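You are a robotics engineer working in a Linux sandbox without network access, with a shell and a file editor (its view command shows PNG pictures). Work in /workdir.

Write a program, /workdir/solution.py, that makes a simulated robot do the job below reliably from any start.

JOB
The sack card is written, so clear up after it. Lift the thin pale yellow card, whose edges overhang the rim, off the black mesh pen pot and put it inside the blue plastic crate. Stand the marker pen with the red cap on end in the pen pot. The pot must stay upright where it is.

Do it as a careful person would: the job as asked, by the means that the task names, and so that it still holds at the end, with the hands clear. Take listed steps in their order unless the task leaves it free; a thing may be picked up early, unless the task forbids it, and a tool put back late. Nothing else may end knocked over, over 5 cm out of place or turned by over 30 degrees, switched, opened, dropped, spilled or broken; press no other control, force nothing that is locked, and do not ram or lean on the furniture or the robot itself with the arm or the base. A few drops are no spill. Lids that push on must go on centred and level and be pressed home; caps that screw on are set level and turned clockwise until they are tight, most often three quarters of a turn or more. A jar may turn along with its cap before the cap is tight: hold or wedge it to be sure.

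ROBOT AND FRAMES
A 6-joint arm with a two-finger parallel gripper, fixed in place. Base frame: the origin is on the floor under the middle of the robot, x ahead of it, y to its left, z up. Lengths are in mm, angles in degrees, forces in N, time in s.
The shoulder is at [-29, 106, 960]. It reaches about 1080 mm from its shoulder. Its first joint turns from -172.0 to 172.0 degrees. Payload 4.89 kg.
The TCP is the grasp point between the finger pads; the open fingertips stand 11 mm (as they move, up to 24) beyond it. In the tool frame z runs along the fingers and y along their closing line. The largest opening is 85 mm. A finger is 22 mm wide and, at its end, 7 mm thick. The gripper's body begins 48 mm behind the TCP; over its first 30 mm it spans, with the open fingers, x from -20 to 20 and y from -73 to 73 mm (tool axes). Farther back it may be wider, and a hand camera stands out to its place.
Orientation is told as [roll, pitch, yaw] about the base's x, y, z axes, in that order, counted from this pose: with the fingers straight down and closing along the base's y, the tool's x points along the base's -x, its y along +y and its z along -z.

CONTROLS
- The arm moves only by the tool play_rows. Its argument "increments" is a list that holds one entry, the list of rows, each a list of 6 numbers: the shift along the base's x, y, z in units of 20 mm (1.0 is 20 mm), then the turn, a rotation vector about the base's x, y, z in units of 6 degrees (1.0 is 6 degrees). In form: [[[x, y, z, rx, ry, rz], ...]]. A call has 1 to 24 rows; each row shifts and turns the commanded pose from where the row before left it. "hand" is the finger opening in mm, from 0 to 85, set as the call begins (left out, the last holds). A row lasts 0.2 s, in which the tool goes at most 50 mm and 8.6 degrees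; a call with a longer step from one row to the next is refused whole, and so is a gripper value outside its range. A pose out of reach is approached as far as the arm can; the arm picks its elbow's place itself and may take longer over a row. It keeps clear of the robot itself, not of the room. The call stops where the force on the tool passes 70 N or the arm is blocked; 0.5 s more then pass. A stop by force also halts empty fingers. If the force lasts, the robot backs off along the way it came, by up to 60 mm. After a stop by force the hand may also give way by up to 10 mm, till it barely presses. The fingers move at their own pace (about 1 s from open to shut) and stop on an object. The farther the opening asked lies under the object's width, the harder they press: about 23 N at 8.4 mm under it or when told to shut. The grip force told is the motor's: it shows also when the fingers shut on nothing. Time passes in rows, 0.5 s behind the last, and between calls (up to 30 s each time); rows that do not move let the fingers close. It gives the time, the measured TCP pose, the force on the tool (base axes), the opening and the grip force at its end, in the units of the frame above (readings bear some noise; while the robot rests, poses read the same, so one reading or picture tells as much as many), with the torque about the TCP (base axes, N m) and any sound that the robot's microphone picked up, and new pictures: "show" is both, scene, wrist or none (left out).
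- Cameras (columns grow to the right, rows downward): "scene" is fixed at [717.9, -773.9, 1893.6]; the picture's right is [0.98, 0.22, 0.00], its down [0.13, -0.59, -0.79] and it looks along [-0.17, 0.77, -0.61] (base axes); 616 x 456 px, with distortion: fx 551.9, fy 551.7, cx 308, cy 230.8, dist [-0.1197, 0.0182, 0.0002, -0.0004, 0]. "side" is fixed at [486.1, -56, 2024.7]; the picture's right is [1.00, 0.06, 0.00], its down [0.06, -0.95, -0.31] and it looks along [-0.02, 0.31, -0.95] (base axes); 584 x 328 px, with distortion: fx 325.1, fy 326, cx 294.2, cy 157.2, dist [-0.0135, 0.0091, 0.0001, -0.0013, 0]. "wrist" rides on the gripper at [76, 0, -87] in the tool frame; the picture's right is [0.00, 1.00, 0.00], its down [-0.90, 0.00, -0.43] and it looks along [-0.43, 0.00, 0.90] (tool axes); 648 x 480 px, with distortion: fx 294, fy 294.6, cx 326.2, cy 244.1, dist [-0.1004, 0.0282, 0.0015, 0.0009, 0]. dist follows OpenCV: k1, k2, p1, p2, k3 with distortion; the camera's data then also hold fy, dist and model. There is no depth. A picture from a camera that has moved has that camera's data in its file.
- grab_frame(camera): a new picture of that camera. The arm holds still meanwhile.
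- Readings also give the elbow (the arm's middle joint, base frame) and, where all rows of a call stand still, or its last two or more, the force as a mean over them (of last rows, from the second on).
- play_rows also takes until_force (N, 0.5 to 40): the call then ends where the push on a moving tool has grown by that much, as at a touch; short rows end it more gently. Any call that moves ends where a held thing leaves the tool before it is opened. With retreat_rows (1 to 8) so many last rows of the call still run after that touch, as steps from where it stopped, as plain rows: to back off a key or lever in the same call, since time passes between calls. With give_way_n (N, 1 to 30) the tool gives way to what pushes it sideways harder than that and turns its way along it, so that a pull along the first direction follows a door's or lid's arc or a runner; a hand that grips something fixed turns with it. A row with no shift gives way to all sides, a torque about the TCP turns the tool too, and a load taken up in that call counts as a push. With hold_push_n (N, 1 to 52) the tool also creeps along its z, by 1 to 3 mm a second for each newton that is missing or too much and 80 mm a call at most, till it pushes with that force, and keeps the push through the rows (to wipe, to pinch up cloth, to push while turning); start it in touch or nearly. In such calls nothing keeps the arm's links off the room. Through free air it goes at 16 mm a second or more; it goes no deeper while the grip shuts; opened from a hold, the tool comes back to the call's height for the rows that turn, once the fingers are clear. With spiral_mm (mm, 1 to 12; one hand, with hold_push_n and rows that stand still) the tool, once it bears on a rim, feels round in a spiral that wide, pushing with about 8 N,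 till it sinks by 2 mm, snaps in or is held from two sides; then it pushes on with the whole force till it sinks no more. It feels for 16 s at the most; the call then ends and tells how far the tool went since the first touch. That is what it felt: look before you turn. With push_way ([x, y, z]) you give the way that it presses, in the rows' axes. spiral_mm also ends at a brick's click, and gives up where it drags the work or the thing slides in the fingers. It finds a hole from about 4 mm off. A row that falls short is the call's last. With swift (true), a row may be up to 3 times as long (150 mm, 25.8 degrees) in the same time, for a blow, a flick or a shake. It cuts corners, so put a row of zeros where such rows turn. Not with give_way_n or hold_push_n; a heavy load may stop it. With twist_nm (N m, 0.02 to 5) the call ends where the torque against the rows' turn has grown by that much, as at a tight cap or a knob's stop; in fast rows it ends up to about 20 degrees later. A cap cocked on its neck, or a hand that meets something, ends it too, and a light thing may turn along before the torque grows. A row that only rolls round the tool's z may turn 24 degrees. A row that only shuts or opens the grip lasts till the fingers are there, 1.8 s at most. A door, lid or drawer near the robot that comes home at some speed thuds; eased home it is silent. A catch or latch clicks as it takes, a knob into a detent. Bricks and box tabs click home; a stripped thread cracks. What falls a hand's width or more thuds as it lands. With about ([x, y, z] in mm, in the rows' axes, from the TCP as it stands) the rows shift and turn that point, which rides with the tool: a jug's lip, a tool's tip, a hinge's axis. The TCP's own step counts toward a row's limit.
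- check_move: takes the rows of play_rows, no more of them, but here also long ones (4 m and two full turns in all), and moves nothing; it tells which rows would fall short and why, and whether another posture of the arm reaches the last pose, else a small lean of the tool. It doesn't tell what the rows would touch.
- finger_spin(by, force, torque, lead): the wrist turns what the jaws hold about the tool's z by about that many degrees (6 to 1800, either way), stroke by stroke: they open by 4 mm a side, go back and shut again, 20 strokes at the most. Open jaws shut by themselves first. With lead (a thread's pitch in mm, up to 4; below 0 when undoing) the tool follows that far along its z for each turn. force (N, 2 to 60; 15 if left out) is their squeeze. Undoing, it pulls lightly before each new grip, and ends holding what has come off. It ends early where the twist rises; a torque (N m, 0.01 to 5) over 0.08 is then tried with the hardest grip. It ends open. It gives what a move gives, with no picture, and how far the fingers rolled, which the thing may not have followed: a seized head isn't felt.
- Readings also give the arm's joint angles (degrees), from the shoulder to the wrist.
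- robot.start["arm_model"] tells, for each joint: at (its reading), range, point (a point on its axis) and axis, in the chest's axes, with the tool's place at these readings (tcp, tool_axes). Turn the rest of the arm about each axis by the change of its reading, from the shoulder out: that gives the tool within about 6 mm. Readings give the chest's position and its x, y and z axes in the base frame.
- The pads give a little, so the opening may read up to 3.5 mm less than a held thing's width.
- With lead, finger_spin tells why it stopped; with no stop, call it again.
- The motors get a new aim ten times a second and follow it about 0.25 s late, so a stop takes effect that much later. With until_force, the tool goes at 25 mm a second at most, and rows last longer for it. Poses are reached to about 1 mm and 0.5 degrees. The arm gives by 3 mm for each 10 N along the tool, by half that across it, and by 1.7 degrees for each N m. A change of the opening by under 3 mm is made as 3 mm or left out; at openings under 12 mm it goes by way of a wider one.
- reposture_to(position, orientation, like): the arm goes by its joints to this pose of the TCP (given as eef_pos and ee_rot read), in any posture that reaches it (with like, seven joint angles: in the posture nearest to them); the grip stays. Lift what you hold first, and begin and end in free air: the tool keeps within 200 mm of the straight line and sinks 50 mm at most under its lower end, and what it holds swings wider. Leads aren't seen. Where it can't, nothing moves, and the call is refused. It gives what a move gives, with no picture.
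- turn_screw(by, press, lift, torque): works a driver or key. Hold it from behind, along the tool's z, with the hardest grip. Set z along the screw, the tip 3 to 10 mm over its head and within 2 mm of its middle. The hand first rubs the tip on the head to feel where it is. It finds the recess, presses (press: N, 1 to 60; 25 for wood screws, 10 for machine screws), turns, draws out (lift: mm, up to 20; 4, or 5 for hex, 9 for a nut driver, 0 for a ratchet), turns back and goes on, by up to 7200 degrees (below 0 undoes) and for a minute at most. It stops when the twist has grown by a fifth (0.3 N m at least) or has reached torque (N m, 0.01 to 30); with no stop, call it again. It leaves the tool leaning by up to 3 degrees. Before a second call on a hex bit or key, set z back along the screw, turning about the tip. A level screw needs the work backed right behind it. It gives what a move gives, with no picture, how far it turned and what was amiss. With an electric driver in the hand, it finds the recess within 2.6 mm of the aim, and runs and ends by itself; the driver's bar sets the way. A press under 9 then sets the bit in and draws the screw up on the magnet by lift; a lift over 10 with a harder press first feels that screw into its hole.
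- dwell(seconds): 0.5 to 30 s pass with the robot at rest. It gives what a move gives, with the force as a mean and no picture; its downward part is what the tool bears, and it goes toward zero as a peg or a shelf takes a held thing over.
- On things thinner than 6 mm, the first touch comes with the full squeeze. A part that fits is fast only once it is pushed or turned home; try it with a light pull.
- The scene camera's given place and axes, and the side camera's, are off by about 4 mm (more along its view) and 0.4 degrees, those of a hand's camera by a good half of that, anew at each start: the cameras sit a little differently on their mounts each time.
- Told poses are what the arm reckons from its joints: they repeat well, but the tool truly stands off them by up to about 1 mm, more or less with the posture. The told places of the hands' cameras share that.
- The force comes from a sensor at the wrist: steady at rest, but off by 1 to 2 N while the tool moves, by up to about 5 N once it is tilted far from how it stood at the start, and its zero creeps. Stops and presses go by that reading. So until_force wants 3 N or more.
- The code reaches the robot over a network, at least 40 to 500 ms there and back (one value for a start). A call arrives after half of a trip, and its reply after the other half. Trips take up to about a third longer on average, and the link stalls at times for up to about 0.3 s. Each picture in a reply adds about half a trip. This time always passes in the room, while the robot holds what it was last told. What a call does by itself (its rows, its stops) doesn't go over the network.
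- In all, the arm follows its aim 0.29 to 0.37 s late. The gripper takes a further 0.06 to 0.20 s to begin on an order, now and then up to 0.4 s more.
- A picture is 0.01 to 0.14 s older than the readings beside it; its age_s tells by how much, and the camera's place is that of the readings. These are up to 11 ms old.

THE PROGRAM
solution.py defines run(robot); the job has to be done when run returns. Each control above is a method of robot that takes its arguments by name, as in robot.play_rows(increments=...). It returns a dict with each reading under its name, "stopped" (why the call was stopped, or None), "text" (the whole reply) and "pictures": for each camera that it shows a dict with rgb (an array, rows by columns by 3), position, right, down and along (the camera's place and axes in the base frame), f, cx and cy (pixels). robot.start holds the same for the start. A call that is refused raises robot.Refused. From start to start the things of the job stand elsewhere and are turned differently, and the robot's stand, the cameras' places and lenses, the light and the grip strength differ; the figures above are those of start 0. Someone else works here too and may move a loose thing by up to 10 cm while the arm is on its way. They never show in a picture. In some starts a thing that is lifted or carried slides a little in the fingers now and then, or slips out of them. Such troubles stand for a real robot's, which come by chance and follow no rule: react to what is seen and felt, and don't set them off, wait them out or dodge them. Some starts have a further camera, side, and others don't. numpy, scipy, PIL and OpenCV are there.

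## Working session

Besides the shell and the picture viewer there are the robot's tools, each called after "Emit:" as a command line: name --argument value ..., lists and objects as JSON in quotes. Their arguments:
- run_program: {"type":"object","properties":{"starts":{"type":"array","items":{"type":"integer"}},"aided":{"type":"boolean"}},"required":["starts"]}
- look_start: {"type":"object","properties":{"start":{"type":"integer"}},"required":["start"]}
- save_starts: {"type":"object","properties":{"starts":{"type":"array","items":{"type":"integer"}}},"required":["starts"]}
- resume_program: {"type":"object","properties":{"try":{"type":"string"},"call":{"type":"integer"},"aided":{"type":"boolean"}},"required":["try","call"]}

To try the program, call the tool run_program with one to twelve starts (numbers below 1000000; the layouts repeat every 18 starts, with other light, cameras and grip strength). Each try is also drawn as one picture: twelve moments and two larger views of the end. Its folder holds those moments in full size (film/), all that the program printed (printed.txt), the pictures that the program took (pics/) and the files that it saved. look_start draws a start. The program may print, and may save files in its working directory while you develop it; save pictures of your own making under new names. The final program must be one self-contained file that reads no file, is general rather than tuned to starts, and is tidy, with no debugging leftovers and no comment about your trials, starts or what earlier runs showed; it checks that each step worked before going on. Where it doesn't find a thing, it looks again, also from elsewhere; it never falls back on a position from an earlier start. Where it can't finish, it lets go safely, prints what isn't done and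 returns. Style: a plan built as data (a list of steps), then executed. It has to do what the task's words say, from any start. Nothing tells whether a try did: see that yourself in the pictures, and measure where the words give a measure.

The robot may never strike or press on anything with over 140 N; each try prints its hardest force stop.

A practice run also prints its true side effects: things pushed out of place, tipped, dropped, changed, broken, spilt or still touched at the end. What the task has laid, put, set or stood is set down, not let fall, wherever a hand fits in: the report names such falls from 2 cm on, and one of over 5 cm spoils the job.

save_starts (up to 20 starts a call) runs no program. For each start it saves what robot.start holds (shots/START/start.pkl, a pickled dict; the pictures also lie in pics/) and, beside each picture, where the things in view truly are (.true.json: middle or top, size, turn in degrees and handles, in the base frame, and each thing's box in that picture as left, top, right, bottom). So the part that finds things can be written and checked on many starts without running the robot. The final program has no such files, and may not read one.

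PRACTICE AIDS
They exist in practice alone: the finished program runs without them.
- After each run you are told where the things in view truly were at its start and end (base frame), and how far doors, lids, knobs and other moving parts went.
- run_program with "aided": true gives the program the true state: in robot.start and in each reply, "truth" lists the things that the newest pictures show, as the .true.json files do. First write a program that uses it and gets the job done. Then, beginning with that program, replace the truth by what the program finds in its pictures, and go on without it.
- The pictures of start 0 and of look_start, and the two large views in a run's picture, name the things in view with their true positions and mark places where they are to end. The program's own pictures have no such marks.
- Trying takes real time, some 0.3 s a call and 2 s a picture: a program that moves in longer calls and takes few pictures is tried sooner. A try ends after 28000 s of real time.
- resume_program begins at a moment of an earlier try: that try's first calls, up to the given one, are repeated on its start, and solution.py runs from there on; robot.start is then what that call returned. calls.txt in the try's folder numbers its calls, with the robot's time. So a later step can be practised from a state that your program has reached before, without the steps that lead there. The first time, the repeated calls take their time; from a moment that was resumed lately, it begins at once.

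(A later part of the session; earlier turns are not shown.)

```bash
sed -n 420,820p /workdir/solution.py
```

```text
        for z in np.arange(bench, bench + TALLEST, CELL):
            passing = view.position + rays[ends < z + 4] * (z - view.position[2])
            cells = np.rint((passing[:, :2] - SEARCH_LOW) / CELL).astype(int)
            cells = cells[((cells >= 0) & (cells < heights.shape)).all(1)]
            hits = np.bincount(np.ravel_multi_index(cells.T, heights.shape), minlength=heights.size)
            heights[(hits.reshape(heights.shape) >= 6) & (heights > z)] = z
    front = float(np.percentile(np.concatenate(bench_x), 0.3))
    heights[plane_grid(0, CELL)[..., 0] < front + 2 * CELL] = bench
    return bench, front, wood, ndimage.grey_dilation(ndimage.grey_opening(heights, 3), 3)


# ---------------------------------------------------------------- the arm and the hand
# A pose is a TCP position with a matrix whose columns are the tool's axes. Both may hold many poses.

TOOL_DOWN = np.diag([-1.0, 1.0, -1.0])
CAMERA = np.array([76.0, 0.0, -87.0])
PAD_HALF_WIDTH, PAD_THICKNESS = 11.0, 7.0


def tool_axes(way, dip, roll):
    """The tool pointing along azimuth `way` and `dip` below level; at roll 0 its camera is on top."""
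    return turn("z", way) @ turn("y", 90 + np.asarray(dip, float)) @ turn("z", 180 + np.asarray(roll, float))


def tip_reach(opening):
    """How far the fingertips stand beyond the TCP; they swing on links."""
    return np.sqrt(57.5 ** 2 - (opening / 2 - 5.5) ** 2) - 33.0


def finger_balls(opening):
    """The finger pads as balls [x, y, z, radius] in the tool frame."""
    radius = PAD_THICKNESS / 2
    across, along = PAD_HALF_WIDTH - radius, tip_reach(opening) - radius
    return combinations((-across, across), (-opening / 2 - radius, opening / 2 + radius),
                        (along, along - 15, along - 30), (radius,))


def hand_balls(opening):
    """The rest of the hand, with its camera."""
    half = opening / 2
    side = [[0, half + 10, tip_reach(opening) - 44, 15], [0, 0.55 * half + 31, -42, 16],
            [0, 0.2 * half + 46, -64, 19], [0, 24, -68, 23]]
    middle = [[0, 0, -96, 41], [0, 0, -130, 41], [52, 0, -118, 20], [82, 0, -97, 30]]
    return np.r_[side, np.multiply(side, [1, -1, 1, 1]), middle]


def place_balls(balls, position, axes):
    """Balls in the tool frame, carried to these poses: (centres, radii)."""
    return position[..., None, :] + np.einsum("...ij,kj->...ki", axes, balls[:, :3]), balls[:, 3]


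def segment_distance(points, start, end):
    along = (end - start)[..., None, :]
    offset = points - start[..., None, :]
    share = np.clip((offset * along).sum(-1) / (along * along).sum(-1), 0, 1)
    return np.linalg.norm(offset - share[..., None] * along, axis=-1)


class Arm:
    """Kinematics of the arm in the posture that it starts in: elbow up, wrist unflipped."""

    UPPER, FORE, SIDEWAYS, WRIST, HAND = 425.0, 392.0, 134.0, 100.0, 242.0
    PLATE_MIDDLE, PLATE_HALF = np.array([-38.0, -40.0, -163.0]), np.array([145.0, 177.0])  # of the robot's stand
    MAST, MAST_RADIUS = np.array([-140.0, -167.0, 0.0]), 8.0  # the post on that plate
    JOINTS = [0, 1, 3, 4, 5, 6]  # the readings that belong to a joint

    def __init__(self, start):
        model = start["arm_model"]
        self.base = np.add(start["chest position"], model["point"][0])
        self.limits = np.array(model["range"])[self.JOINTS]

    def _links(self, joints):
        q = np.moveaxis(np.radians(joints), -1, 0)[..., None]
        out, side = heading(joints[..., 0]), heading(joints[..., 0] + 90)
        elbow = self.base + self.UPPER * (np.sin(q[1]) * out + np.cos(q[1]) * UP)
        wrist = elbow + self.FORE * (np.sin(q[1] + q[2]) * out + np.cos(q[1] + q[2]) * UP)
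        bend = q[1] + q[2] - q[3]
        link = np.cos(bend) * out - np.sin(bend) * UP
        z = np.cos(q[4]) * side - np.sin(q[4]) * (np.sin(bend) * out + np.cos(bend) * UP)
        x = -np.cos(q[5]) * link - np.sin(q[5]) * np.cross(z, link)
        return side, elbow, wrist, link, np.stack([x, np.cross(z, x), z], -1)

    def pose(self, joints):
        side, _, wrist, link, axes = self._links(joints)
        return wrist + self.SIDEWAYS * side + self.WRIST * link + self.HAND * axes[..., 2], axes

    def joints(self, position, axes):
        """Joint angles for these poses; NaN where one is out of reach."""
        z = axes[..., 2]
        centre = position - self.HAND * z - self.base
        with np.errstate(invalid="ignore", divide="ignore"):
            pan = azimuth(centre) - np.degrees(np.arcsin(self.SIDEWAYS / np.hypot(centre[..., 0], centre[..., 1])))
            out, side = heading(pan), heading(pan + 90)
            swing = np.arccos(np.clip((z * side).sum(-1), -1, 1))
            bend = np.arctan2(-(z * out).sum(-1), -z[..., 2])
            link = np.cos(bend)[..., None] * out - np.sin(bend)[..., None] * UP
            wrist = centre - self.WRIST * link
            far, high = (wrist * out).sum(-1), wrist[..., 2]
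            elbow = np.arccos((far ** 2 + high ** 2 - self.UPPER ** 2 - self.FORE ** 2) / (2 * self.UPPER * self.FORE))
        lift = np.arctan2(far, high) - np.arctan2(self.FORE * np.sin(elbow), self.UPPER + self.FORE * np.cos(elbow))
        roll = np.arctan2(-(axes[..., 0] * np.cross(z, link)).sum(-1), -(axes[..., 0] * link).sum(-1))
        joints = np.degrees(np.stack([np.radians(pan), lift, elbow, lift + elbow - bend, swing, roll], -1))
        middle = self.limits.mean(1)
        return (joints - middle + 180) % 360 - 180 + middle

    def slack(self, joints):
        """Degrees to spare before a joint's stop, a straight elbow or a straight wrist."""
        stops = np.minimum(joints - self.limits[:, 0], self.limits[:, 1] - joints).min(-1)
        singular = np.minimum(joints[..., 2] - 14, np.minimum(joints[..., 4], 180 - joints[..., 4]) - 10)
        return np.nan_to_num(np.minimum(stops, singular), nan=-1.0)

    def balls(self, joints):
        """The links as (centres, radii); the wrist's come last."""
        side, elbow, wrist, link, axes = self._links(joints)
        corner = wrist + self.SIDEWAYS * side
        neck = corner + self.WRIST * link
        upper = [(self.base + share * (elbow - self.base) + 138 * side, 56) for share in (0.5, 0.67, 0.84)]
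        joint = [(elbow + offset * side, 64) for offset in (0, 70, 150)]
        fore = [(elbow + share * (wrist - elbow) + 7 * side, 44) for share in np.linspace(0.2, 0.88, 6)]
        end = [(wrist - 8 * side, 48), (wrist + 55 * side, 44), (corner - 15 * link, 48), (corner + 45 * link, 44),
               (neck - 15 * axes[..., 2], 48), (neck + 35 * axes[..., 2], 44), (neck + 80 * axes[..., 2], 42)]
        parts = upper + joint + fore + end
        return np.stack([centre for centre, _ in parts], -2), np.array([radius for _, radius in parts], float)

    def self_gap(self, joints, hand):
        """The least gap between parts of the robot, with the hand given as (centres, radii)."""
        side, elbow, wrist, _, _ = self._links(joints)
        base = np.broadcast_to(self.base, elbow.shape)
        centres, radii = self.balls(joints)
        mast = (level_distance(centres, self.base + self.MAST) - radii).min(-1) - self.MAST_RADIUS
        centres, radii = np.concatenate([centres[..., -7:, :], hand[0]], -2), np.r_[radii[-7:], hand[1]]
        limbs = [(base - 200 * UP, base, 75), (base, base + 150 * side, 66),
                 (base + 138 * side, elbow + 138 * side, 56)]
        gaps = [mast] + [(segment_distance(centres, a, b) - radii - r).min(-1) for a, b, r in limbs]
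        gaps.append((segment_distance(hand[0], elbow + 7 * side, wrist + 7 * side) - hand[1] - 44).min(-1))
        over_plate = centres - self.base - self.PLATE_MIDDLE
        gaps.append((prism_distance(box_distance(over_plate, self.PLATE_HALF), over_plate[..., 2]) - radii).min(-1))
        return np.min(gaps, 0)


# ---------------------------------------------------------------- the room

class Room:
    """What has been seen of the bench. A thing's place is [x, y, z, yaw], or None if it is not in the way."""

    def __init__(self, bench, front, heights):
        self.bench, self.front = bench, front
        self.crate = self.pot = self.card = self.marker = None
        self._build(heights)

    @classmethod
    def unseen(cls):
        """Before the first look, all of the bench counts as taken."""
        cells = plane_grid(0, CELL)
        return cls(SEARCH_Z, SEARCH_LOW[0], np.where(cells[..., 0] > SEARCH_LOW[0] + 100, SEARCH_Z + TALLEST, 0))

    def _build(self, heights):
        self.heights = heights
        levels = self.bench + np.arange(0, 2 * TALLEST, CELL)
        self.field = ndimage.distance_transform_edt(levels > heights[..., None], CELL).astype(np.float32)

    def settle(self, eye):
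        """Take the things that are known by their own shapes out of the height map, with what they hide from `eye`."""
        tops = plane_grid(0, CELL) + self.heights[..., None] * UP

        def seen_at(z, points=tops):
            return eye + (points - eye) * (z - eye[2]) / (points[..., 2:] - eye[2])

        known = (self.heights < self.bench + 15) | (self.crate_distance(tops) < 35)
        for z in self.bench + np.linspace(0, POT_HEIGHT, 3):
            known |= level_distance(seen_at(z), self.pot) < POT_RADIUS + 25
        if self.card is not None:
            known |= self.card_distance(seen_at(self.card[2])) < 25
            in_view = self.card_distance(seen_at(self.card[2], plane_grid(self.bench, CELL))) > 25
            known = ~ndimage.binary_propagation(in_view & ~known, mask=~known)
        if self.marker is not None:
            known |= (self.marker_distance(seen_at(self.marker[2])) < 30) & (self.heights < self.marker[2] + 46)
        heights = np.where(known, self.bench - CELL, self.heights)

        # The map is least sure of tall things' tops and of low things' sides, so it adds a margin to both.
        tall = ndimage.binary_propagation(heights > self.bench + 135, mask=heights > self.bench + 70)
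        tall = ndimage.binary_dilation(tall)
        disc = ndimage.iterate_structure(ndimage.generate_binary_structure(2, 1), 2)
        low = ndimage.grey_dilation(np.where(known | tall, self.bench - CELL, heights + CELL), footprint=disc)
        self._build(np.where(tall, self.bench + TALLEST, low))

    def changed(self, **places):
        room = copy.copy(self)
        vars(room).update(places)
        return room

    @property
    def card_on_pot(self):
        return self.card is not None and self.card[2] > self.bench + POT_HEIGHT / 2

    @property
    def marker_on_end(self):
        return self.marker[2] > self.bench + TAIL_END / 2

    @property
    def marker_along(self):
        return -UP if self.marker_on_end else heading(self.marker[3])

    @property
    def marker_kind(self):
        return UPRIGHT_MARKER if self.marker_on_end else MARKER

    @staticmethod
    def local(points, place):
        return (points - place[:3]) @ turn("z", place[3])

    def crate_distance(self, points):
        return box_distance(self.local(points, self.crate), CRATE_RIM_HALF)

    def card_distance(self, points):
        return box_distance(self.local(points, self.card), CARD_HALF)

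    def marker_distance(self, points):
        cap, tail = self.marker[:3] + np.outer((-CAP_HALF, TAIL_END), self.marker_along)
        return segment_distance(points, cap, tail) - MARKER_RADIUS

    def support_distance(self, points):
        """Level distance to what the card lies on."""
        return level_distance(points, self.pot) - POT_RADIUS if self.card_on_pot else self.front - points[..., 0]

    def clutter_distance(self, points):
        index = np.moveaxis((points - np.r_[SEARCH_LOW, self.bench]) / CELL, -1, 0)
        return ndimage.map_coordinates(self.field, index, order=1, mode="nearest")

    def distances(self, points):
        """From these points to each obstacle."""
        before, height = self.front - points[..., 0], points[..., 2] - self.bench
        found = {"clutter": self.clutter_distance(points), "bench": prism_distance(before, height),
                 "drawers": prism_distance(before - 40, height + 70), "wall": before + BENCH_DEPTH}
        if self.crate is not None:
            outside = self.crate_distance(points)
            found["crate"] = prism_distance(np.abs(outside + CRATE_WALL / 2) - CRATE_WALL / 2, height - CRATE_HEIGHT)
            found["crate floor"] = prism_distance(outside, height - CRATE_FLOOR)
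        if self.pot is not None:
            found["pot"] = prism_distance(level_distance(points, self.pot) - POT_RADIUS, height - POT_HEIGHT)
        if self.card is not None:
            found["card"] = np.hypot(np.maximum(self.card_distance(points), 0), points[..., 2] - self.card[2])
        if self.marker is not None:
            found["marker"] = self.marker_distance(points)
        return found

    def elbow_room(self, points, *others):
        """Level distance from points on the bench to what stands on it, and to these other obstacles."""
        distances = self.distances(points * [1, 1, 0] + (self.bench + 3 * CELL) * UP)
        return np.min([distances[name] for name in ("clutter", "crate", "pot", *others) if name in distances], 0)


# ---------------------------------------------------------------- things in the hand

@dataclass
class Load:
    """A held thing's pose, and its shape as balls, in the tool frame."""

    origin: np.ndarray
    axes: np.ndarray
    balls: np.ndarray
    for_crate: bool


def held_card(card, position, axes):
    """The card once the pads have shut on it and turned it to their plane."""
    origin, card_axes = (card[:3] - position) @ axes, axes.T @ turn("z", card[3])
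    flat = Rotation.align_vectors([[0, np.sign(card_axes[1, 2]), 0]], [card_axes[:, 2]])[0].as_matrix()
    tip = np.array([0, 0, tip_reach(0)])
    origin, card_axes = (tip + flat @ (origin - tip)) * [1, 0, 1], flat @ card_axes
    spots = origin + combinations((-1, -0.33, 0.33, 1), (-1, 0, 1), (0,)) * np.r_[CARD_HALF, 0] @ card_axes.T
    return Load(origin, card_axes, np.c_[spots, np.ones(len(spots))], True)


def marker_load(origin, marker_axes):
    spots = origin + np.outer(MARKER_STATIONS, marker_axes[:, 0])
    return Load(origin, marker_axes, np.c_[spots, np.full(len(spots), MARKER_RADIUS)], False)


def held_marker(room, position, axes):
    """The marker once the pads have shut on it and lined it up; its z faces the hand."""
    origin, along = (room.marker[:3] - position) @ axes, room.marker_along @ axes
    lined_up = turn("y", np.degrees(np.arctan2(-along[2], along[0]))) @ turn("x", 180 * (along[0] > 0))
    return marker_load(origin * [1, 0, 1], lined_up)


def seen_marker(load, view, position, axes):
    """The held marker as a view shows it; it may have pivoted on the pads, or slid along."""
    pivot = load.origin + GRIP_STATION * load.axes[:, 0]

    def shifted(changes):
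        turns = turn("y", changes[:, 0])
        return pivot + rotate(turns, load.origin - pivot + changes[:, 1:] * load.axes[:, 0]), turns @ load.axes

    def score(changes):
        origins, turns = shifted(changes)
        fits = [match(marker_pattern(gap), [view], position + origins @ axes.T, axes @ turns) for gap in (3.5, 1.5)]
        return np.mean(fits, 0) - (np.abs(changes) / [1000, 500]).sum(1)

    changes = combinations(np.arange(-60, 61, 1.5), np.arange(-20, 21, 2))
    change, fit = climb(score, changes[score(changes).argmax()], np.ones(2), halvings=1)
    return marker_load(*(part[0] for part in shifted(change[None]))) if fit > 0.4 else load


# ---------------------------------------------------------------- choosing poses
# Each chooser lays out many ways of doing its step as straight legs between TCP positions, with the
# tool's turn held, and ranks them by the room that they leave. Lower costs are better.

LEAST_GAP, PATH_GAP, EASY_GAP = 8.0, 35.0, 45.0
CARD_OPENING, MARKER_OPENING, WIDE_OPEN = 44.0, 34.0, 85.0
GRIP_STATION = -6.0  # where the marker is held, from the middle of its cap
MARKER_STATIONS = np.linspace(MARKER_RADIUS - CAP_HALF, TAIL_END - MARKER_RADIUS, 6)
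DOWN_AND_UP = np.outer((110, 0, 110), UP)
SIGHT = np.array([-0.2, 0.0, 0.98])  # the hand camera's clearest line of sight, in the tool frame


@dataclass
class Way:
    cost: float
    stops: np.ndarray  # TCP positions, in order
    axes: np.ndarray


def cheapest_first(ways):
    return sorted(ways, key=lambda way: way.cost)


def leg_lengths(positions, axes):
    """The lengths of the legs of paths of poses; a degree of turn counts as 6 mm."""
    return np.maximum(np.linalg.norm(np.diff(positions, axis=-2), axis=-1),
                      6 * angle_between(axes[..., 1:, :, :], axes[..., :-1, :, :]))


class Planner:
    """Plans for an arm that stands at these joint angles, and shuns the poses where the hand has knocked."""

    def __init__(self, arm, room, joints, knocks=()):
        self.arm, self.room, self.joints, self.knocks = arm, room, joints, knocks

    def supposing(self, way=None, **places):
        """The planner for things at other places, and for the arm at the end of a way."""
        joints = self.joints if way is None else self.arm.joints(way.stops[-1], way.axes)
        return Planner(self.arm, self.room.changed(**places), joints, self.knocks)

    def gap(self, joints, opening, load=None, touch=()):
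        """The least gap round the robot.

        The pads and the load may come up to what `touch` names, and the hand needs half the gap to it.
        """
        position, axes = self.arm.pose(joints)
        hand = place_balls(hand_balls(opening), position, axes)
        pads = place_balls(np.r_[finger_balls(opening), load.balls] if load else finger_balls(opening), position, axes)
        gaps = [self.arm.self_gap(joints, hand)]
        for (centres, radii), weight in ((self.arm.balls(joints), 1), (hand, 2), (pads, None)):
            for name, distance in self.room.distances(centres).items():
                if name not in touch or weight:
                    gaps.append((distance - radii).min(-1) * (weight if name in touch else 1))
        return np.min(gaps, 0)

    def rank(self, stops, axes, costs, opening, load=None, touch=()):
        """The workable ways, best first; a load is let go at the second stop."""
        if not len(stops):
            return []
        shares = np.linspace(0, 1, 3, endpoint=False)[:, None]
        legs = stops[:, :-1, None] + shares * np.diff(stops, axis=1)[:, :, None]
        path = np.concatenate([legs.reshape(len(stops), -1, 3), stops[:, -1:]], 1)
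        joints = self.arm.joints(path, np.broadcast_to(axes[:, None], path.shape + (3,)))
        slack = self.arm.slack(joints).min(1)
        usable = (slack > 3) & (np.abs(np.diff(joints, axis=1)) < 45).all((1, 2))
        for position, turned in self.knocks:
            usable &= (np.linalg.norm(path - position, axis=-1).min(1) > 30) | (angle_between(axes, turned) > 25)
        left, gap = np.flatnonzero(usable), np.full(len(stops), np.inf)
        for point in np.argsort(path[..., 2].mean(0)):
            if len(left):
                carried = load if point <= len(shares) else None
                gap[left] = np.minimum(gap[left], self.gap(joints[left, point], opening, carried, touch))
                left = left[gap[left] > LEAST_GAP]
        journey = self.joints + np.linspace(0, 1, 6)[:, None] * (joints[left, :1] - self.joints)
        costs = (costs[left] + 8 * ramp(gap[left], EASY_GAP, 0) ** 2 + 2 * ramp(slack[left], 20, 0) ** 2
                 + leg_lengths(*self.arm.pose(journey)).sum(1) / (170 if load else 1200))
        return cheapest_first(map(Way, costs, stops[left], axes[left]))

    def paired(self, grips, load_of, sequels_of):
        """Rank grips together with the best way of going on that each one leaves."""
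        ranked, tried = [], set()
        for grip in grips:
            load = load_of(grip)
            hold = (*np.rint(4 * load.axes[:, 0]), *np.rint(load.axes[:, 2]), load.origin[0] > 0)
            if hold not in tried and not any(grip.cost + 2 > way.cost for way in ranked):
                tried.add(hold)
                ranked += [replace(grip, cost=grip.cost + sequel.cost) for sequel in sequels_of(grip, load)[:1]]
        return cheapest_first(ranked)

    # ---- paths

    def paths(self, goal, anchor):
        """Paths of joint angles to a goal; most of them carry `anchor`, a point of the tool, up, over and down."""
        share = np.linspace(0, 1, 81)[:, None]
        start, change = self.joints, goal - self.joints
        first, last = (position + axes @ anchor for position, axes in map(self.arm.pose, (start, goal)))
        up, down = ramp(share, 0, 0.2), ramp(share, 0.8, 1)
```

```bash
sed -n 820,1200p /workdir/solution.py
```

```text
        up, down = ramp(share, 0, 0.2), ramp(share, 0.8, 1)
        timings = [((0.12, 0.88), (0.12, 0.88)), ((0.12, 0.5), (0.42, 0.88)), ((0.5, 0.88), (0.12, 0.58))]
        paths = [start + share * change]
        for (carry, twist), lift, back in itertools.product(timings, (0, 40, 90, 160, 250), (0, -60, 90)):
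            carried, twisted = ramp(share, *carry), ramp(share, *twist)
            joints = start + np.c_[carried, np.tile(twisted, 5)] * change
            axes, top = self.arm.pose(joints)[1], max(first[2], last[2]) + lift
            points = first + carried * (last - first) - back * (up - down) * heading(joints[:, 0])
            points[:, 2:] = first[2] + up * (top - first[2]) + down * (last[2] - top)
            paths.append(self.arm.joints(points - axes @ anchor, axes))
        bulges = np.random.default_rng(0).normal([0, -15, -10, 0, 0, 0], [15, 15, 20, 25, 20, 25], (150, 6))
        return np.array(paths + [paths[0] + bulge * np.sin(np.pi * share) for bulge in bulges])

    def tolls(self, points, load):
        """What a millimetre of carrying costs at these points: most where a falling load would be out of reach."""
        room = self.room
        in_crate = ramp(room.crate_distance(points), -20, -70)
        near_edge = ramp(points[..., 0], room.front + 130, room.front) ** 2
        astray = (2 * near_edge + ramp(room.elbow_room(points), 40, 0)) * (1 - in_crate)
        return 1 + 2 * astray + (-0.8 if load.for_crate else 3) * in_crate + (points[..., 2] - room.bench) / 600

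    def routes(self, goal, opening, load=None):
        """Free paths of joint angles to a goal, the cheapest first; tight ones come last."""
        ends = np.array([self.joints, goal])
        anchor = load.balls[:, :3].mean(0) if load else np.zeros(3)
        paths = self.paths(goal, anchor)
        paths = paths[(np.abs(np.diff(paths, axis=1)) < 12).all((1, 2))
                      & (self.arm.slack(paths).min(1) > min(1, self.arm.slack(ends).min() - 1))]
        positions, axes = self.arm.pose(paths)
        lengths = leg_lengths(positions, axes)
        costs = lengths * (self.tolls((positions + axes @ anchor)[:, 1:], load) if load else 1)
        end_gaps = self.gap(ends, opening, load) - 3
        tight = []
        for index in np.argsort(costs.sum(1)):
            gaps, along = self.gap(paths[index], opening, load), np.r_[0, np.cumsum(lengths[index])]
            needs = np.minimum(PATH_GAP, np.minimum(end_gaps[0] + along / 8, end_gaps[1] + (along[-1] - along) / 8))
            lack = (needs - gaps).max()
            if lack <= 0:
                yield paths[index]
            elif (gaps > np.minimum(needs, 2 * LEAST_GAP) - 4).all():
                tight.append((lack, index))
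        yield from (paths[index] for _, index in sorted(tight))

    # ---- looking and drawing

    def viewpoints(self, target, distance, bearing, lean):
        """Poses from which the hand camera sees a point: about this far off, along this bearing, with this lean."""
        turned, leans, reach = combinations(np.arange(-180, 180, 20), (0, 10, 20, 30, 40), (1, 1.25, 1.5)).T
        axes = tool_axes(bearing + turned, 90 - leans, 180)
        sight = distance * reach[:, None] * rotate(axes, SIGHT)
        distances = self.room.distances(target - np.linspace(0.25, 1, 8)[:, None, None] * sight)
        hidden = np.min([distances[name] for name in ("clutter", "crate") if name in distances], (0, 1)) < 12
        costs = np.abs(turned) / 40 + np.abs(leans - lean) / 15 + 3 * (reach - 1) + 6 * hidden
        return self.rank((target - sight - rotate(axes, CAMERA))[:, None], axes, costs, WIDE_OPEN)

    def strokes(self, point, shift, touch, cost=0.0):
        """Ways to press the shut fingertips on a point and draw them along: [above, on it, drawn, above]."""
        bearing, lean, yaw = combinations(np.arange(0, 360, 45), (0, 20, 35), np.arange(0, 360, 45)).T
        axes = turn("z", azimuth(shift) + bearing) @ turn("y", lean) @ turn("z", yaw - bearing) @ TOOL_DOWN
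        sag = np.abs(axes[:, 2, :2]) @ [PAD_HALF_WIDTH, PAD_THICKNESS]
        on = point - tip_reach(0) * axes[..., 2] + sag[:, None] * UP
        stops = on[:, None] + [70 * UP, 0 * UP, shift, shift + 70 * UP]
        return self.rank(stops, axes, cost + lean / 15 + 2 * (yaw % 90 > 0), 0, touch=("bench", *touch))

    # ---- the card

    def pinches(self):
        """Ways to slide the fingers round an overhanging part of the card: [above, before, round it, at, lifted]."""
        room = self.room
        ways, offsets = combinations(np.arange(0, 360, 6), np.arange(-64, 65, 4)).T
        ahead, side, along = heading(ways), heading(ways + 90), np.arange(-80.0, 81, 2)
        middle = room.card[:3] + offsets[:, None] * side
        lanes = middle[:, None] + np.linspace(-1, 1, 5)[:, None] * PAD_HALF_WIDTH * side[:, None]
        points = lanes[:, None] + along[:, None, None] * ahead[:, None, None]
        on_card, to_support = room.card_distance(points) < 0, room.support_distance(points)

        # The lower finger stops short of the support, and the card's edge stays on the pads.
        blocked = to_support.min(2) < (6 if room.card_on_pot else 3)
        depth = np.minimum(np.where(blocked, along - 1, 0).min(1), np.where(on_card.any(2), along, 0).min(1) + 27)
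        overlap = (on_card.mean(2) * (along < depth[:, None])).sum(1) / 14

        dips = (6, 12, 18) if room.card_on_pot else (12, 20, 28, 36)
        index, dips, rolls = combinations(np.flatnonzero(overlap > 0.45), dips, (-90, 90)).reshape(-1, 3).T
        index = index.astype(int)
        axes = tool_axes(ways[index], dips, rolls)
        rise = np.full(len(index), 10.0)
        if room.card_on_pot:
            # The shut pads lift the near edge so far that the card's far side does not bear on the rim.
            far_rim = (room.pot - room.card)[:3] @ ahead[index].T + POT_RADIUS
            rise = (far_rim - depth[index]) * np.tan(np.radians(dips)) + 2
        at = middle[index] + depth[index, None] * ahead[index] + rise[:, None] * UP - tip_reach(0) * axes[..., 2]
        around = at - np.maximum(rise - np.minimum(8, 14 - dips / 3), 0)[:, None] * UP
        before = around - 55 * ahead[index]
        beside = room.clutter_distance(room.card[:3] + rotate(turn("z", room.card[3]), CARD_CORNERS)).min()
        lifted = at - np.clip(45 - beside, 0, 25) * ahead[index] + (90 + room.bench + POT_HEIGHT - room.card[2]) * UP
        stops = np.stack([before + 90 * UP, before, around, at, lifted], 1)
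        touch = ("card", "pot" if room.card_on_pot else "bench")
        return self.rank(stops, axes, 3 * (1 - overlap[index]) + dips / 12, CARD_OPENING, touch=touch)

    def layings(self, load):
        """Ways to lay the card down in the crate: [above, edge on the floor, hand low, hand free, above]."""
        crate, floor = self.room.crate, self.room.bench + CRATE_FLOOR
        ways = []
        for clearance, spin in itertools.product((7, 21, 35), (0, 90, 180, 270)):
            # The card slopes down to one of its edges, along the x of `slide`.
            slide, corners = load.axes @ turn("z", spin), CARD_CORNERS @ turn("z", spin)
            if slide[2, 0] < 0.6 or (clearance > 7 and len(ways) > 100):
                continue
            reach = corners[:, 0].max()
            spots = combinations(np.arange(-120, 121, 24), np.arange(-72, 73, 24), (0,), np.arange(0, 360, 15))
            lying = spots[:, None, :3] + np.einsum("nij,kj->nki", turn("z", spots[:, 3]), corners)
            margin = -box_distance(lying, CRATE_RIM_HALF - CRATE_WALL).max(1)
            index, slopes, slants = combinations(np.flatnonzero(margin > 12), (45, 55, 65, 73, 80), (0, 70)).T
            spot, margin = spots[index.astype(int)], margin[index.astype(int)]
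            downhill = heading(spot[:, 3] + crate[3])
            axes = turn("z", spot[:, 3] + crate[3]) @ turn("y", slopes) @ slide.T
            rests = np.r_[crate[:2], floor] + rotate(turn("z", crate[3]), spot[:, :3])
            down = rests + reach * downhill + 2 * UP - rotate(axes, load.origin + reach * slide[:, 0])

            # Opened, the lower finger takes the high edge down with it and then draws out from under it.
            balls = finger_balls(CARD_OPENING)
            pads, radii = place_balls(balls[balls[:, 1] * slide[1, 2] < 0], down, axes)
            under = ((pads - rests[:, None]) * downhill[:, None]).sum(-1).max(1) + radii[0] + reach
            sink = (pads[..., 2] - radii).min(1) - floor - clearance
            low = down - sink[:, None] * UP - (under - 8)[:, None] * downhill
            free = low - 20 * downhill
            rise = (CRATE_HEIGHT + 30) * UP - slants[:, None] * heading(azimuth(down - self.arm.base))
            stops = np.stack([down + rise, down, low, free, free + rise], 1)
            costs = (slopes / 40 + reach / 25 + clearance / 10 + ramp(margin, 60, 20) + 2 * (1 - slide[2, 0])
                     + slants / 200)
            ways += self.rank(stops, axes, costs, CARD_OPENING, load, touch=("bench", "crate floor"))
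        return cheapest_first(ways)

    def card_grips(self):
        card = self.room.card
        return self.paired(self.pinches(), lambda way: held_card(card, way.stops[-2], way.axes),
                           lambda way, load: self.supposing(way, card=None).layings(load))

    def card_strokes(self):
        """Ways to draw the card, flat on the bench, some way towards a spot on the edge where it can be pinched."""
        room, card = self.room, self.room.card
        rim = rotate(turn("z", card[3]), outline(CARD_HALF, count=5, trim=1)[0])
        edge_x = room.front + max(12, rim[:, 0].max() - 45)
        low, high = (edge_x, card[1] - 50 * CELL), (max(card[0], edge_x) + 150, card[1] + 50 * CELL)
        grid = plane_grid(card[2], CELL, low, high)
        tolls = 300 * ramp(room.elbow_room(grid[:, :, None] + rim).min(-1), 25, -5) ** 4
        tolls += 4 * ramp(grid[..., 0], edge_x + 40, edge_x)
        if room.marker is not None:
            tolls += 30 * ramp(room.marker_distance(grid[:, :, None] + rim).min(-1), 30, 0)
        to_go = np.full(tolls.shape, 1e6)
        columns = np.arange(0, 100, 4) + tolls[0, :100].reshape(-1, 4).argmin(1)
        for column in columns[tolls[0, columns] < 40]:
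            for pinch in self.supposing(card=np.r_[grid[0, column], card[3]]).pinches()[:1]:
                to_go[0, column] = 6 * pinch.cost + 3 * tolls[0, column]
        moves = combinations((-1, 0, 1), (-1, 0, 1)).astype(int)
        lengths = np.linalg.norm(moves, axis=1)
        for _ in range(sum(tolls.shape)):
            onward = ndimage.grey_erosion(to_go, structure=-lengths.reshape(3, 3), mode="nearest")
            to_go = np.minimum(to_go, tolls + onward)
        cell = np.array([max(0, round((card[0] - edge_x) / CELL)), 50])
        if to_go[tuple(cell)] >= 1e6:
            return []
        for _ in range(7):
            around = np.clip(cell + moves, 0, np.array(tolls.shape) - 1)
            cell = around[(to_go[tuple(around.T)] + 0.9 * lengths).argmin()]
        shift = grid[tuple(cell)] - card[:3]
        if np.linalg.norm(shift) < 3:
            return []

        # The card turns least when it is pressed on the line that its middle is to follow.
        ahead, ways = shift / np.linalg.norm(shift), []
        for offset in rotate(turn("z", card[3]), combinations((0, -22, 22, -44, 44), (0, -20, 20), (0,))):
            cost = np.linalg.norm(np.cross(offset, ahead)) / 8 + abs(offset @ ahead + 12) / 15
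            ways += self.strokes(card[:3] + offset, shift, ("card",), cost)[:3]
        return cheapest_first(ways)

    # ---- the marker

    def holds(self, stations, tilts):
        """Ways to take the lying marker: [above, at, lifted]. With a tilt the hand leans towards the cap's end."""
        marker = self.room.marker
        station, tilt, roll, skew, bank = combinations(stations, tilts, (0, 180), (0, -7, 7), (0, -8, 8, -14, 14)).T
        axes = turn("z", marker[3] + skew) @ turn("x", bank) @ tool_axes(0, 90 - tilt, roll)
        # Open or shut, the fingers' lowest corner passes just over the bench.
        tips = [[PAD_HALF_WIDTH, opening / 2 + PAD_THICKNESS, tip_reach(opening)]
                for opening in (MARKER_OPENING, 2 * MARKER_RADIUS)]
        height = (np.abs(axes[:, 2]) @ np.transpose(tips)).max(1) + 2 - MARKER_RADIUS
        at = marker[:3] + np.outer(station, heading(marker[3])) + (height / axes[:, 2, 2])[:, None] * axes[..., 2]
        costs = np.abs(tilt - np.mean(tilts)) / 25 + roll / 180 + np.abs(skew) / 7 + np.abs(bank) / 6
        return self.rank(at[:, None] + DOWN_AND_UP, axes, costs, MARKER_OPENING, touch=("bench", "marker"))

    def barrel_grips(self):
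        return self.holds((GRIP_STATION, 20, 45, 70, 95), (-40, -20, 0, 20, 40))

    def cap_grips(self):
        if not self.room.marker_on_end:
            return self.holds((GRIP_STATION,), (0, 10, 20, 30, 40))
        way, dip, roll = combinations(np.arange(0, 360, 15), (20, 35, 50, 65), (0, 180)).T
        stops = np.tile(self.room.marker[:3] - GRIP_STATION * UP + DOWN_AND_UP, (len(way), 1, 1))
        return self.rank(stops, tool_axes(way, dip, roll), np.abs(dip - 35) / 25, MARKER_OPENING, touch=("marker",))

    def restings(self, load, axes):
        """Ways to lay the marker down in the open, by a hand that took it with these axes: [above, down, above]."""
        room = self.room

        def space(points):
            return np.minimum(room.elbow_room(points, "crate floor"), points[..., 0] - room.front)

        spots = plane_grid(room.bench + MARKER_RADIUS, 30, room.pot[:2] - 330, room.pot[:2] + 330).reshape(-1, 3)
        spots = spots[np.argsort(-np.minimum(space(spots), 130) + level_distance(spots, room.pot) / 20)[:24]]
        index, spin = combinations(range(len(spots)), np.arange(0, 360, 30)).T
        axes = turn("z", spin) @ axes
        down = spots[index.astype(int)] - rotate(axes, load.origin)
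        spaces = space(place_balls(load.balls, down, axes)[0])
        costs = 12 * ramp(spaces[:, 0], 130, 30) + 8 * ramp(spaces.min(1), 90, 20)
        return self.rank(down[:, None] + DOWN_AND_UP, axes, costs, MARKER_OPENING, load, touch=("bench",))

    def standings(self, load):
        """Ways to stand the marker in the pot: [above, on its floor, clear, above]."""
        way, lean = combinations(np.arange(0, 360, 6), (0, 8, 15)).T
        along = load.axes[:, 0]
        across = np.array([0.0, 0.0, 1.0]) - along[2] * along
        across /= np.linalg.norm(across)
        axes = turn("z", way) @ turn("y", lean) @ np.array([across, np.cross(-along, across), -along])
        tail = self.room.pot[:3] + POT_FLOOR * UP - (POT_HEIGHT / 2 * np.tan(np.radians(lean)))[:, None] * heading(way)
        down = tail - rotate(axes, load.origin + TAIL_END * along)
        clear = down - 50 * axes[..., 2] + 45 * UP
        stops = np.stack([down + (POT_HEIGHT + 30) * UP, down, clear, clear + 50 * UP], 1)
        return self.rank(stops, axes, lean / 5, MARKER_OPENING, load, touch=("pot", "bench"))

    def marker_grips(self):
        return self.paired(self.cap_grips(), lambda way: held_marker(self.room, way.stops[-2], way.axes),
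                           lambda way, load: self.supposing(way, marker=None).standings(load))

    def marker_strokes(self):
        """Ways to push the marker over the bench, from an end or a side, towards where its cap can be gripped."""
        room, marker = self.room, self.room.marker
        body = marker[:3] + np.outer(MARKER_STATIONS, heading(marker[3]))
        ways = []
        for bearing in (0, 90, 180, 270):
            ahead, side = heading(marker[3] + bearing + np.array([0, 90]))
            behind = body.mean(0) - (np.ptp(body @ ahead) / 2 + MARKER_RADIUS + 15) * ahead - MARKER_RADIUS * UP
            left, right = np.minimum(room.elbow_room(behind + np.outer((25, -25), side)), 30)
            behind += np.clip(left - right, -8, 8) * side
            touch = ("marker",) if bearing % 180 else ("marker", "clutter", "crate")
            for length in (40, 70, 110, 160, 220):
                swept = body + np.linspace(0, length, 12)[:, None, None] * ahead
                room_left = np.minimum(room.elbow_room(swept), swept[..., 0] - room.front - 15).min(1)
                if room_left.min() < min(room_left[0] - 4, MARKER_RADIUS + 8):
                    break
                grips = self.supposing(marker=marker + np.r_[length * ahead, 0]).cap_grips()
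                cost = (grips[0].cost if grips else 40 - room_left[-1] / 4) + length / 80
                ways += self.strokes(behind, (length + 6) * ahead, touch, cost)[:1]
        return cheapest_first(ways)


# ---------------------------------------------------------------- moving

TOUCH_FORCE, GUARD_FORCE, DRAW_FORCE = 4.0, 7.0, 5.0  # N


class Mover:
    """Plays paths on the robot and keeps its latest readings."""

    ROW_MM, ROW_DEGREES, MOST_ROWS, EASING_ROWS = 20.0, 6.0, 23, 2
    BRISK, STEADY, GENTLE, CREEP = 40.0, 20.0, 6.0, 1.6  # paces, in mm a row

    def __init__(self, robot):
        self.robot, self.reply = robot, robot.start
        self.aim = self.axes  # the tool's turn, which straight legs keep
        self.way_out = []  # positions that lead back to free air
        self.knocks = []  # poses where the hand met something that was not foreseen

    @property
    def position(self):
        return np.array(self.reply["eef_pos"], float)

    @property
    def axes(self):
        return Rotation.from_euler("xyz", self.reply["ee_rot"], degrees=True).as_matrix() @ TOOL_DOWN

    @property
    def joints(self):
        return np.array(self.reply["joint angles"], float)[Arm.JOINTS]

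    @property
    def opening(self):
        return float(self.reply["gripper_width"])

    @property
    def dropped(self):
        return "left the tool" in (self.reply["stopped"] or "")

    def play(self, rows, **options):
        """Returns why the call was stopped, or None."""
        self.reply = self.robot.play_rows(increments=[np.round(rows, 5).tolist()], **options)
        return self.reply["stopped"]

    def rows(self, positions, axes):
        """The rows that lead from the present pose through these poses."""
        turns = Rotation.from_matrix(np.concatenate([[self.axes], axes]))
        return np.c_[np.diff(positions, axis=0, prepend=[self.position]) / self.ROW_MM,
                     (turns[1:] * turns[:-1].inv()).as_rotvec(degrees=True) / self.ROW_DEGREES]

    def can_follow(self, positions, axes):
        return "would fall short" not in self.robot.check_move(increments=[self.rows(positions, axes).tolist()])["text"]

    def follow(self, positions, axes, pace, **options):
        """Go through these poses, easing in and out of each call; returns why it was stopped, or None."""
        positions, axes = np.concatenate([[self.position], positions]), np.concatenate([[self.axes], axes])
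        along = np.r_[0, np.cumsum(leg_lengths(positions, axes) + 1e-6)]
        calls = int(np.ceil(along[-1] / (pace * (self.MOST_ROWS - self.EASING_ROWS))))
        speeds = np.convolve(np.ones(int(np.ceil(along[-1] / (pace * calls)))), np.ones(self.EASING_ROWS + 1))
        for call in range(calls):
            marks = np.minimum((call + np.cumsum(speeds) / speeds.sum()) / calls, 1) * along[-1]
            points = np.stack([np.interp(marks, along, column) for column in positions.T], 1)
            rows = self.rows(points, Slerp(along, Rotation.from_matrix(axes))(marks).as_matrix())
            stopped = self.play(np.r_[rows, np.zeros((1, 6))], **options)
            if stopped:
                self.aim = axes[-1] if len(axes) == 2 else self.axes
                return stopped
        self.aim = axes[-1]
        return None

    def go(self, positions, axes, pace, **options):
        """Follow a path to its end."""
        stopped = self.follow(positions, axes, pace, **options)
        if stopped:
            raise Setback(stopped)
        if np.linalg.norm(self.position - positions[-1]) > 6:
            raise Setback("the arm fell short of its aim")

    def feel(self, position, pace=CREEP, force=TOUCH_FORCE):
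        """Go straight on until something is touched; returns whether it was."""
        touched = self.follow([position], [self.aim], pace, until_force=force)
        if self.dropped:
            raise Setback(touched)
        return bool(touched)

    def check_reached(self, position, within):
        if np.linalg.norm(self.position - position) > within:
            self.knocks.append((self.position, self.axes))
            raise Setback("something is in the way")

    def approach(self, position):
        """A straight leg into a tight place, which ends at a light knock and can be backed out of."""
        self.way_out.insert(0, self.position)
        self.feel(position, self.STEADY, GUARD_FORCE)
        self.check_reached(position, 5)

    def set_down(self, position, early, beyond=0.0):
        """Come down on a position; returns whether something was touched, from that early to that far beyond it."""
        up = (self.position - position) / np.linalg.norm(self.position - position)
        self.way_out.insert(0, self.position)
        touched = self.feel(position + 14 * up, self.STEADY, GUARD_FORCE) or self.feel(position - beyond * up)
        self.check_reached(position, early)
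        return touched

    def leave(self, positions, pace=STEADY):
        """Straight legs out into free air."""
        self.way_out = list(positions)
        while self.way_out:
            self.go(self.way_out[:1], [self.aim], pace)
            self.way_out.pop(0)

    def grip(self, opening):
        self.play(np.zeros((5, 6)), hand=float(opening))

    def picture(self, camera):
        return self.robot.grab_frame(camera=camera)["pictures"][camera]


# ---------------------------------------------------------------- the steps

CARD_GOAL, MARKER_GOAL = "put the card inside the crate", "stand the marker in the pot"
SURVEY_EYES = [np.array([430.0, y, 1470.0]) for y in (260, 130, 0, -130)]
MOST_STROKES = 14
LIFT_COST = 3.0  # a lifted thing may fall, so an easy push is preferred


class Job:
```

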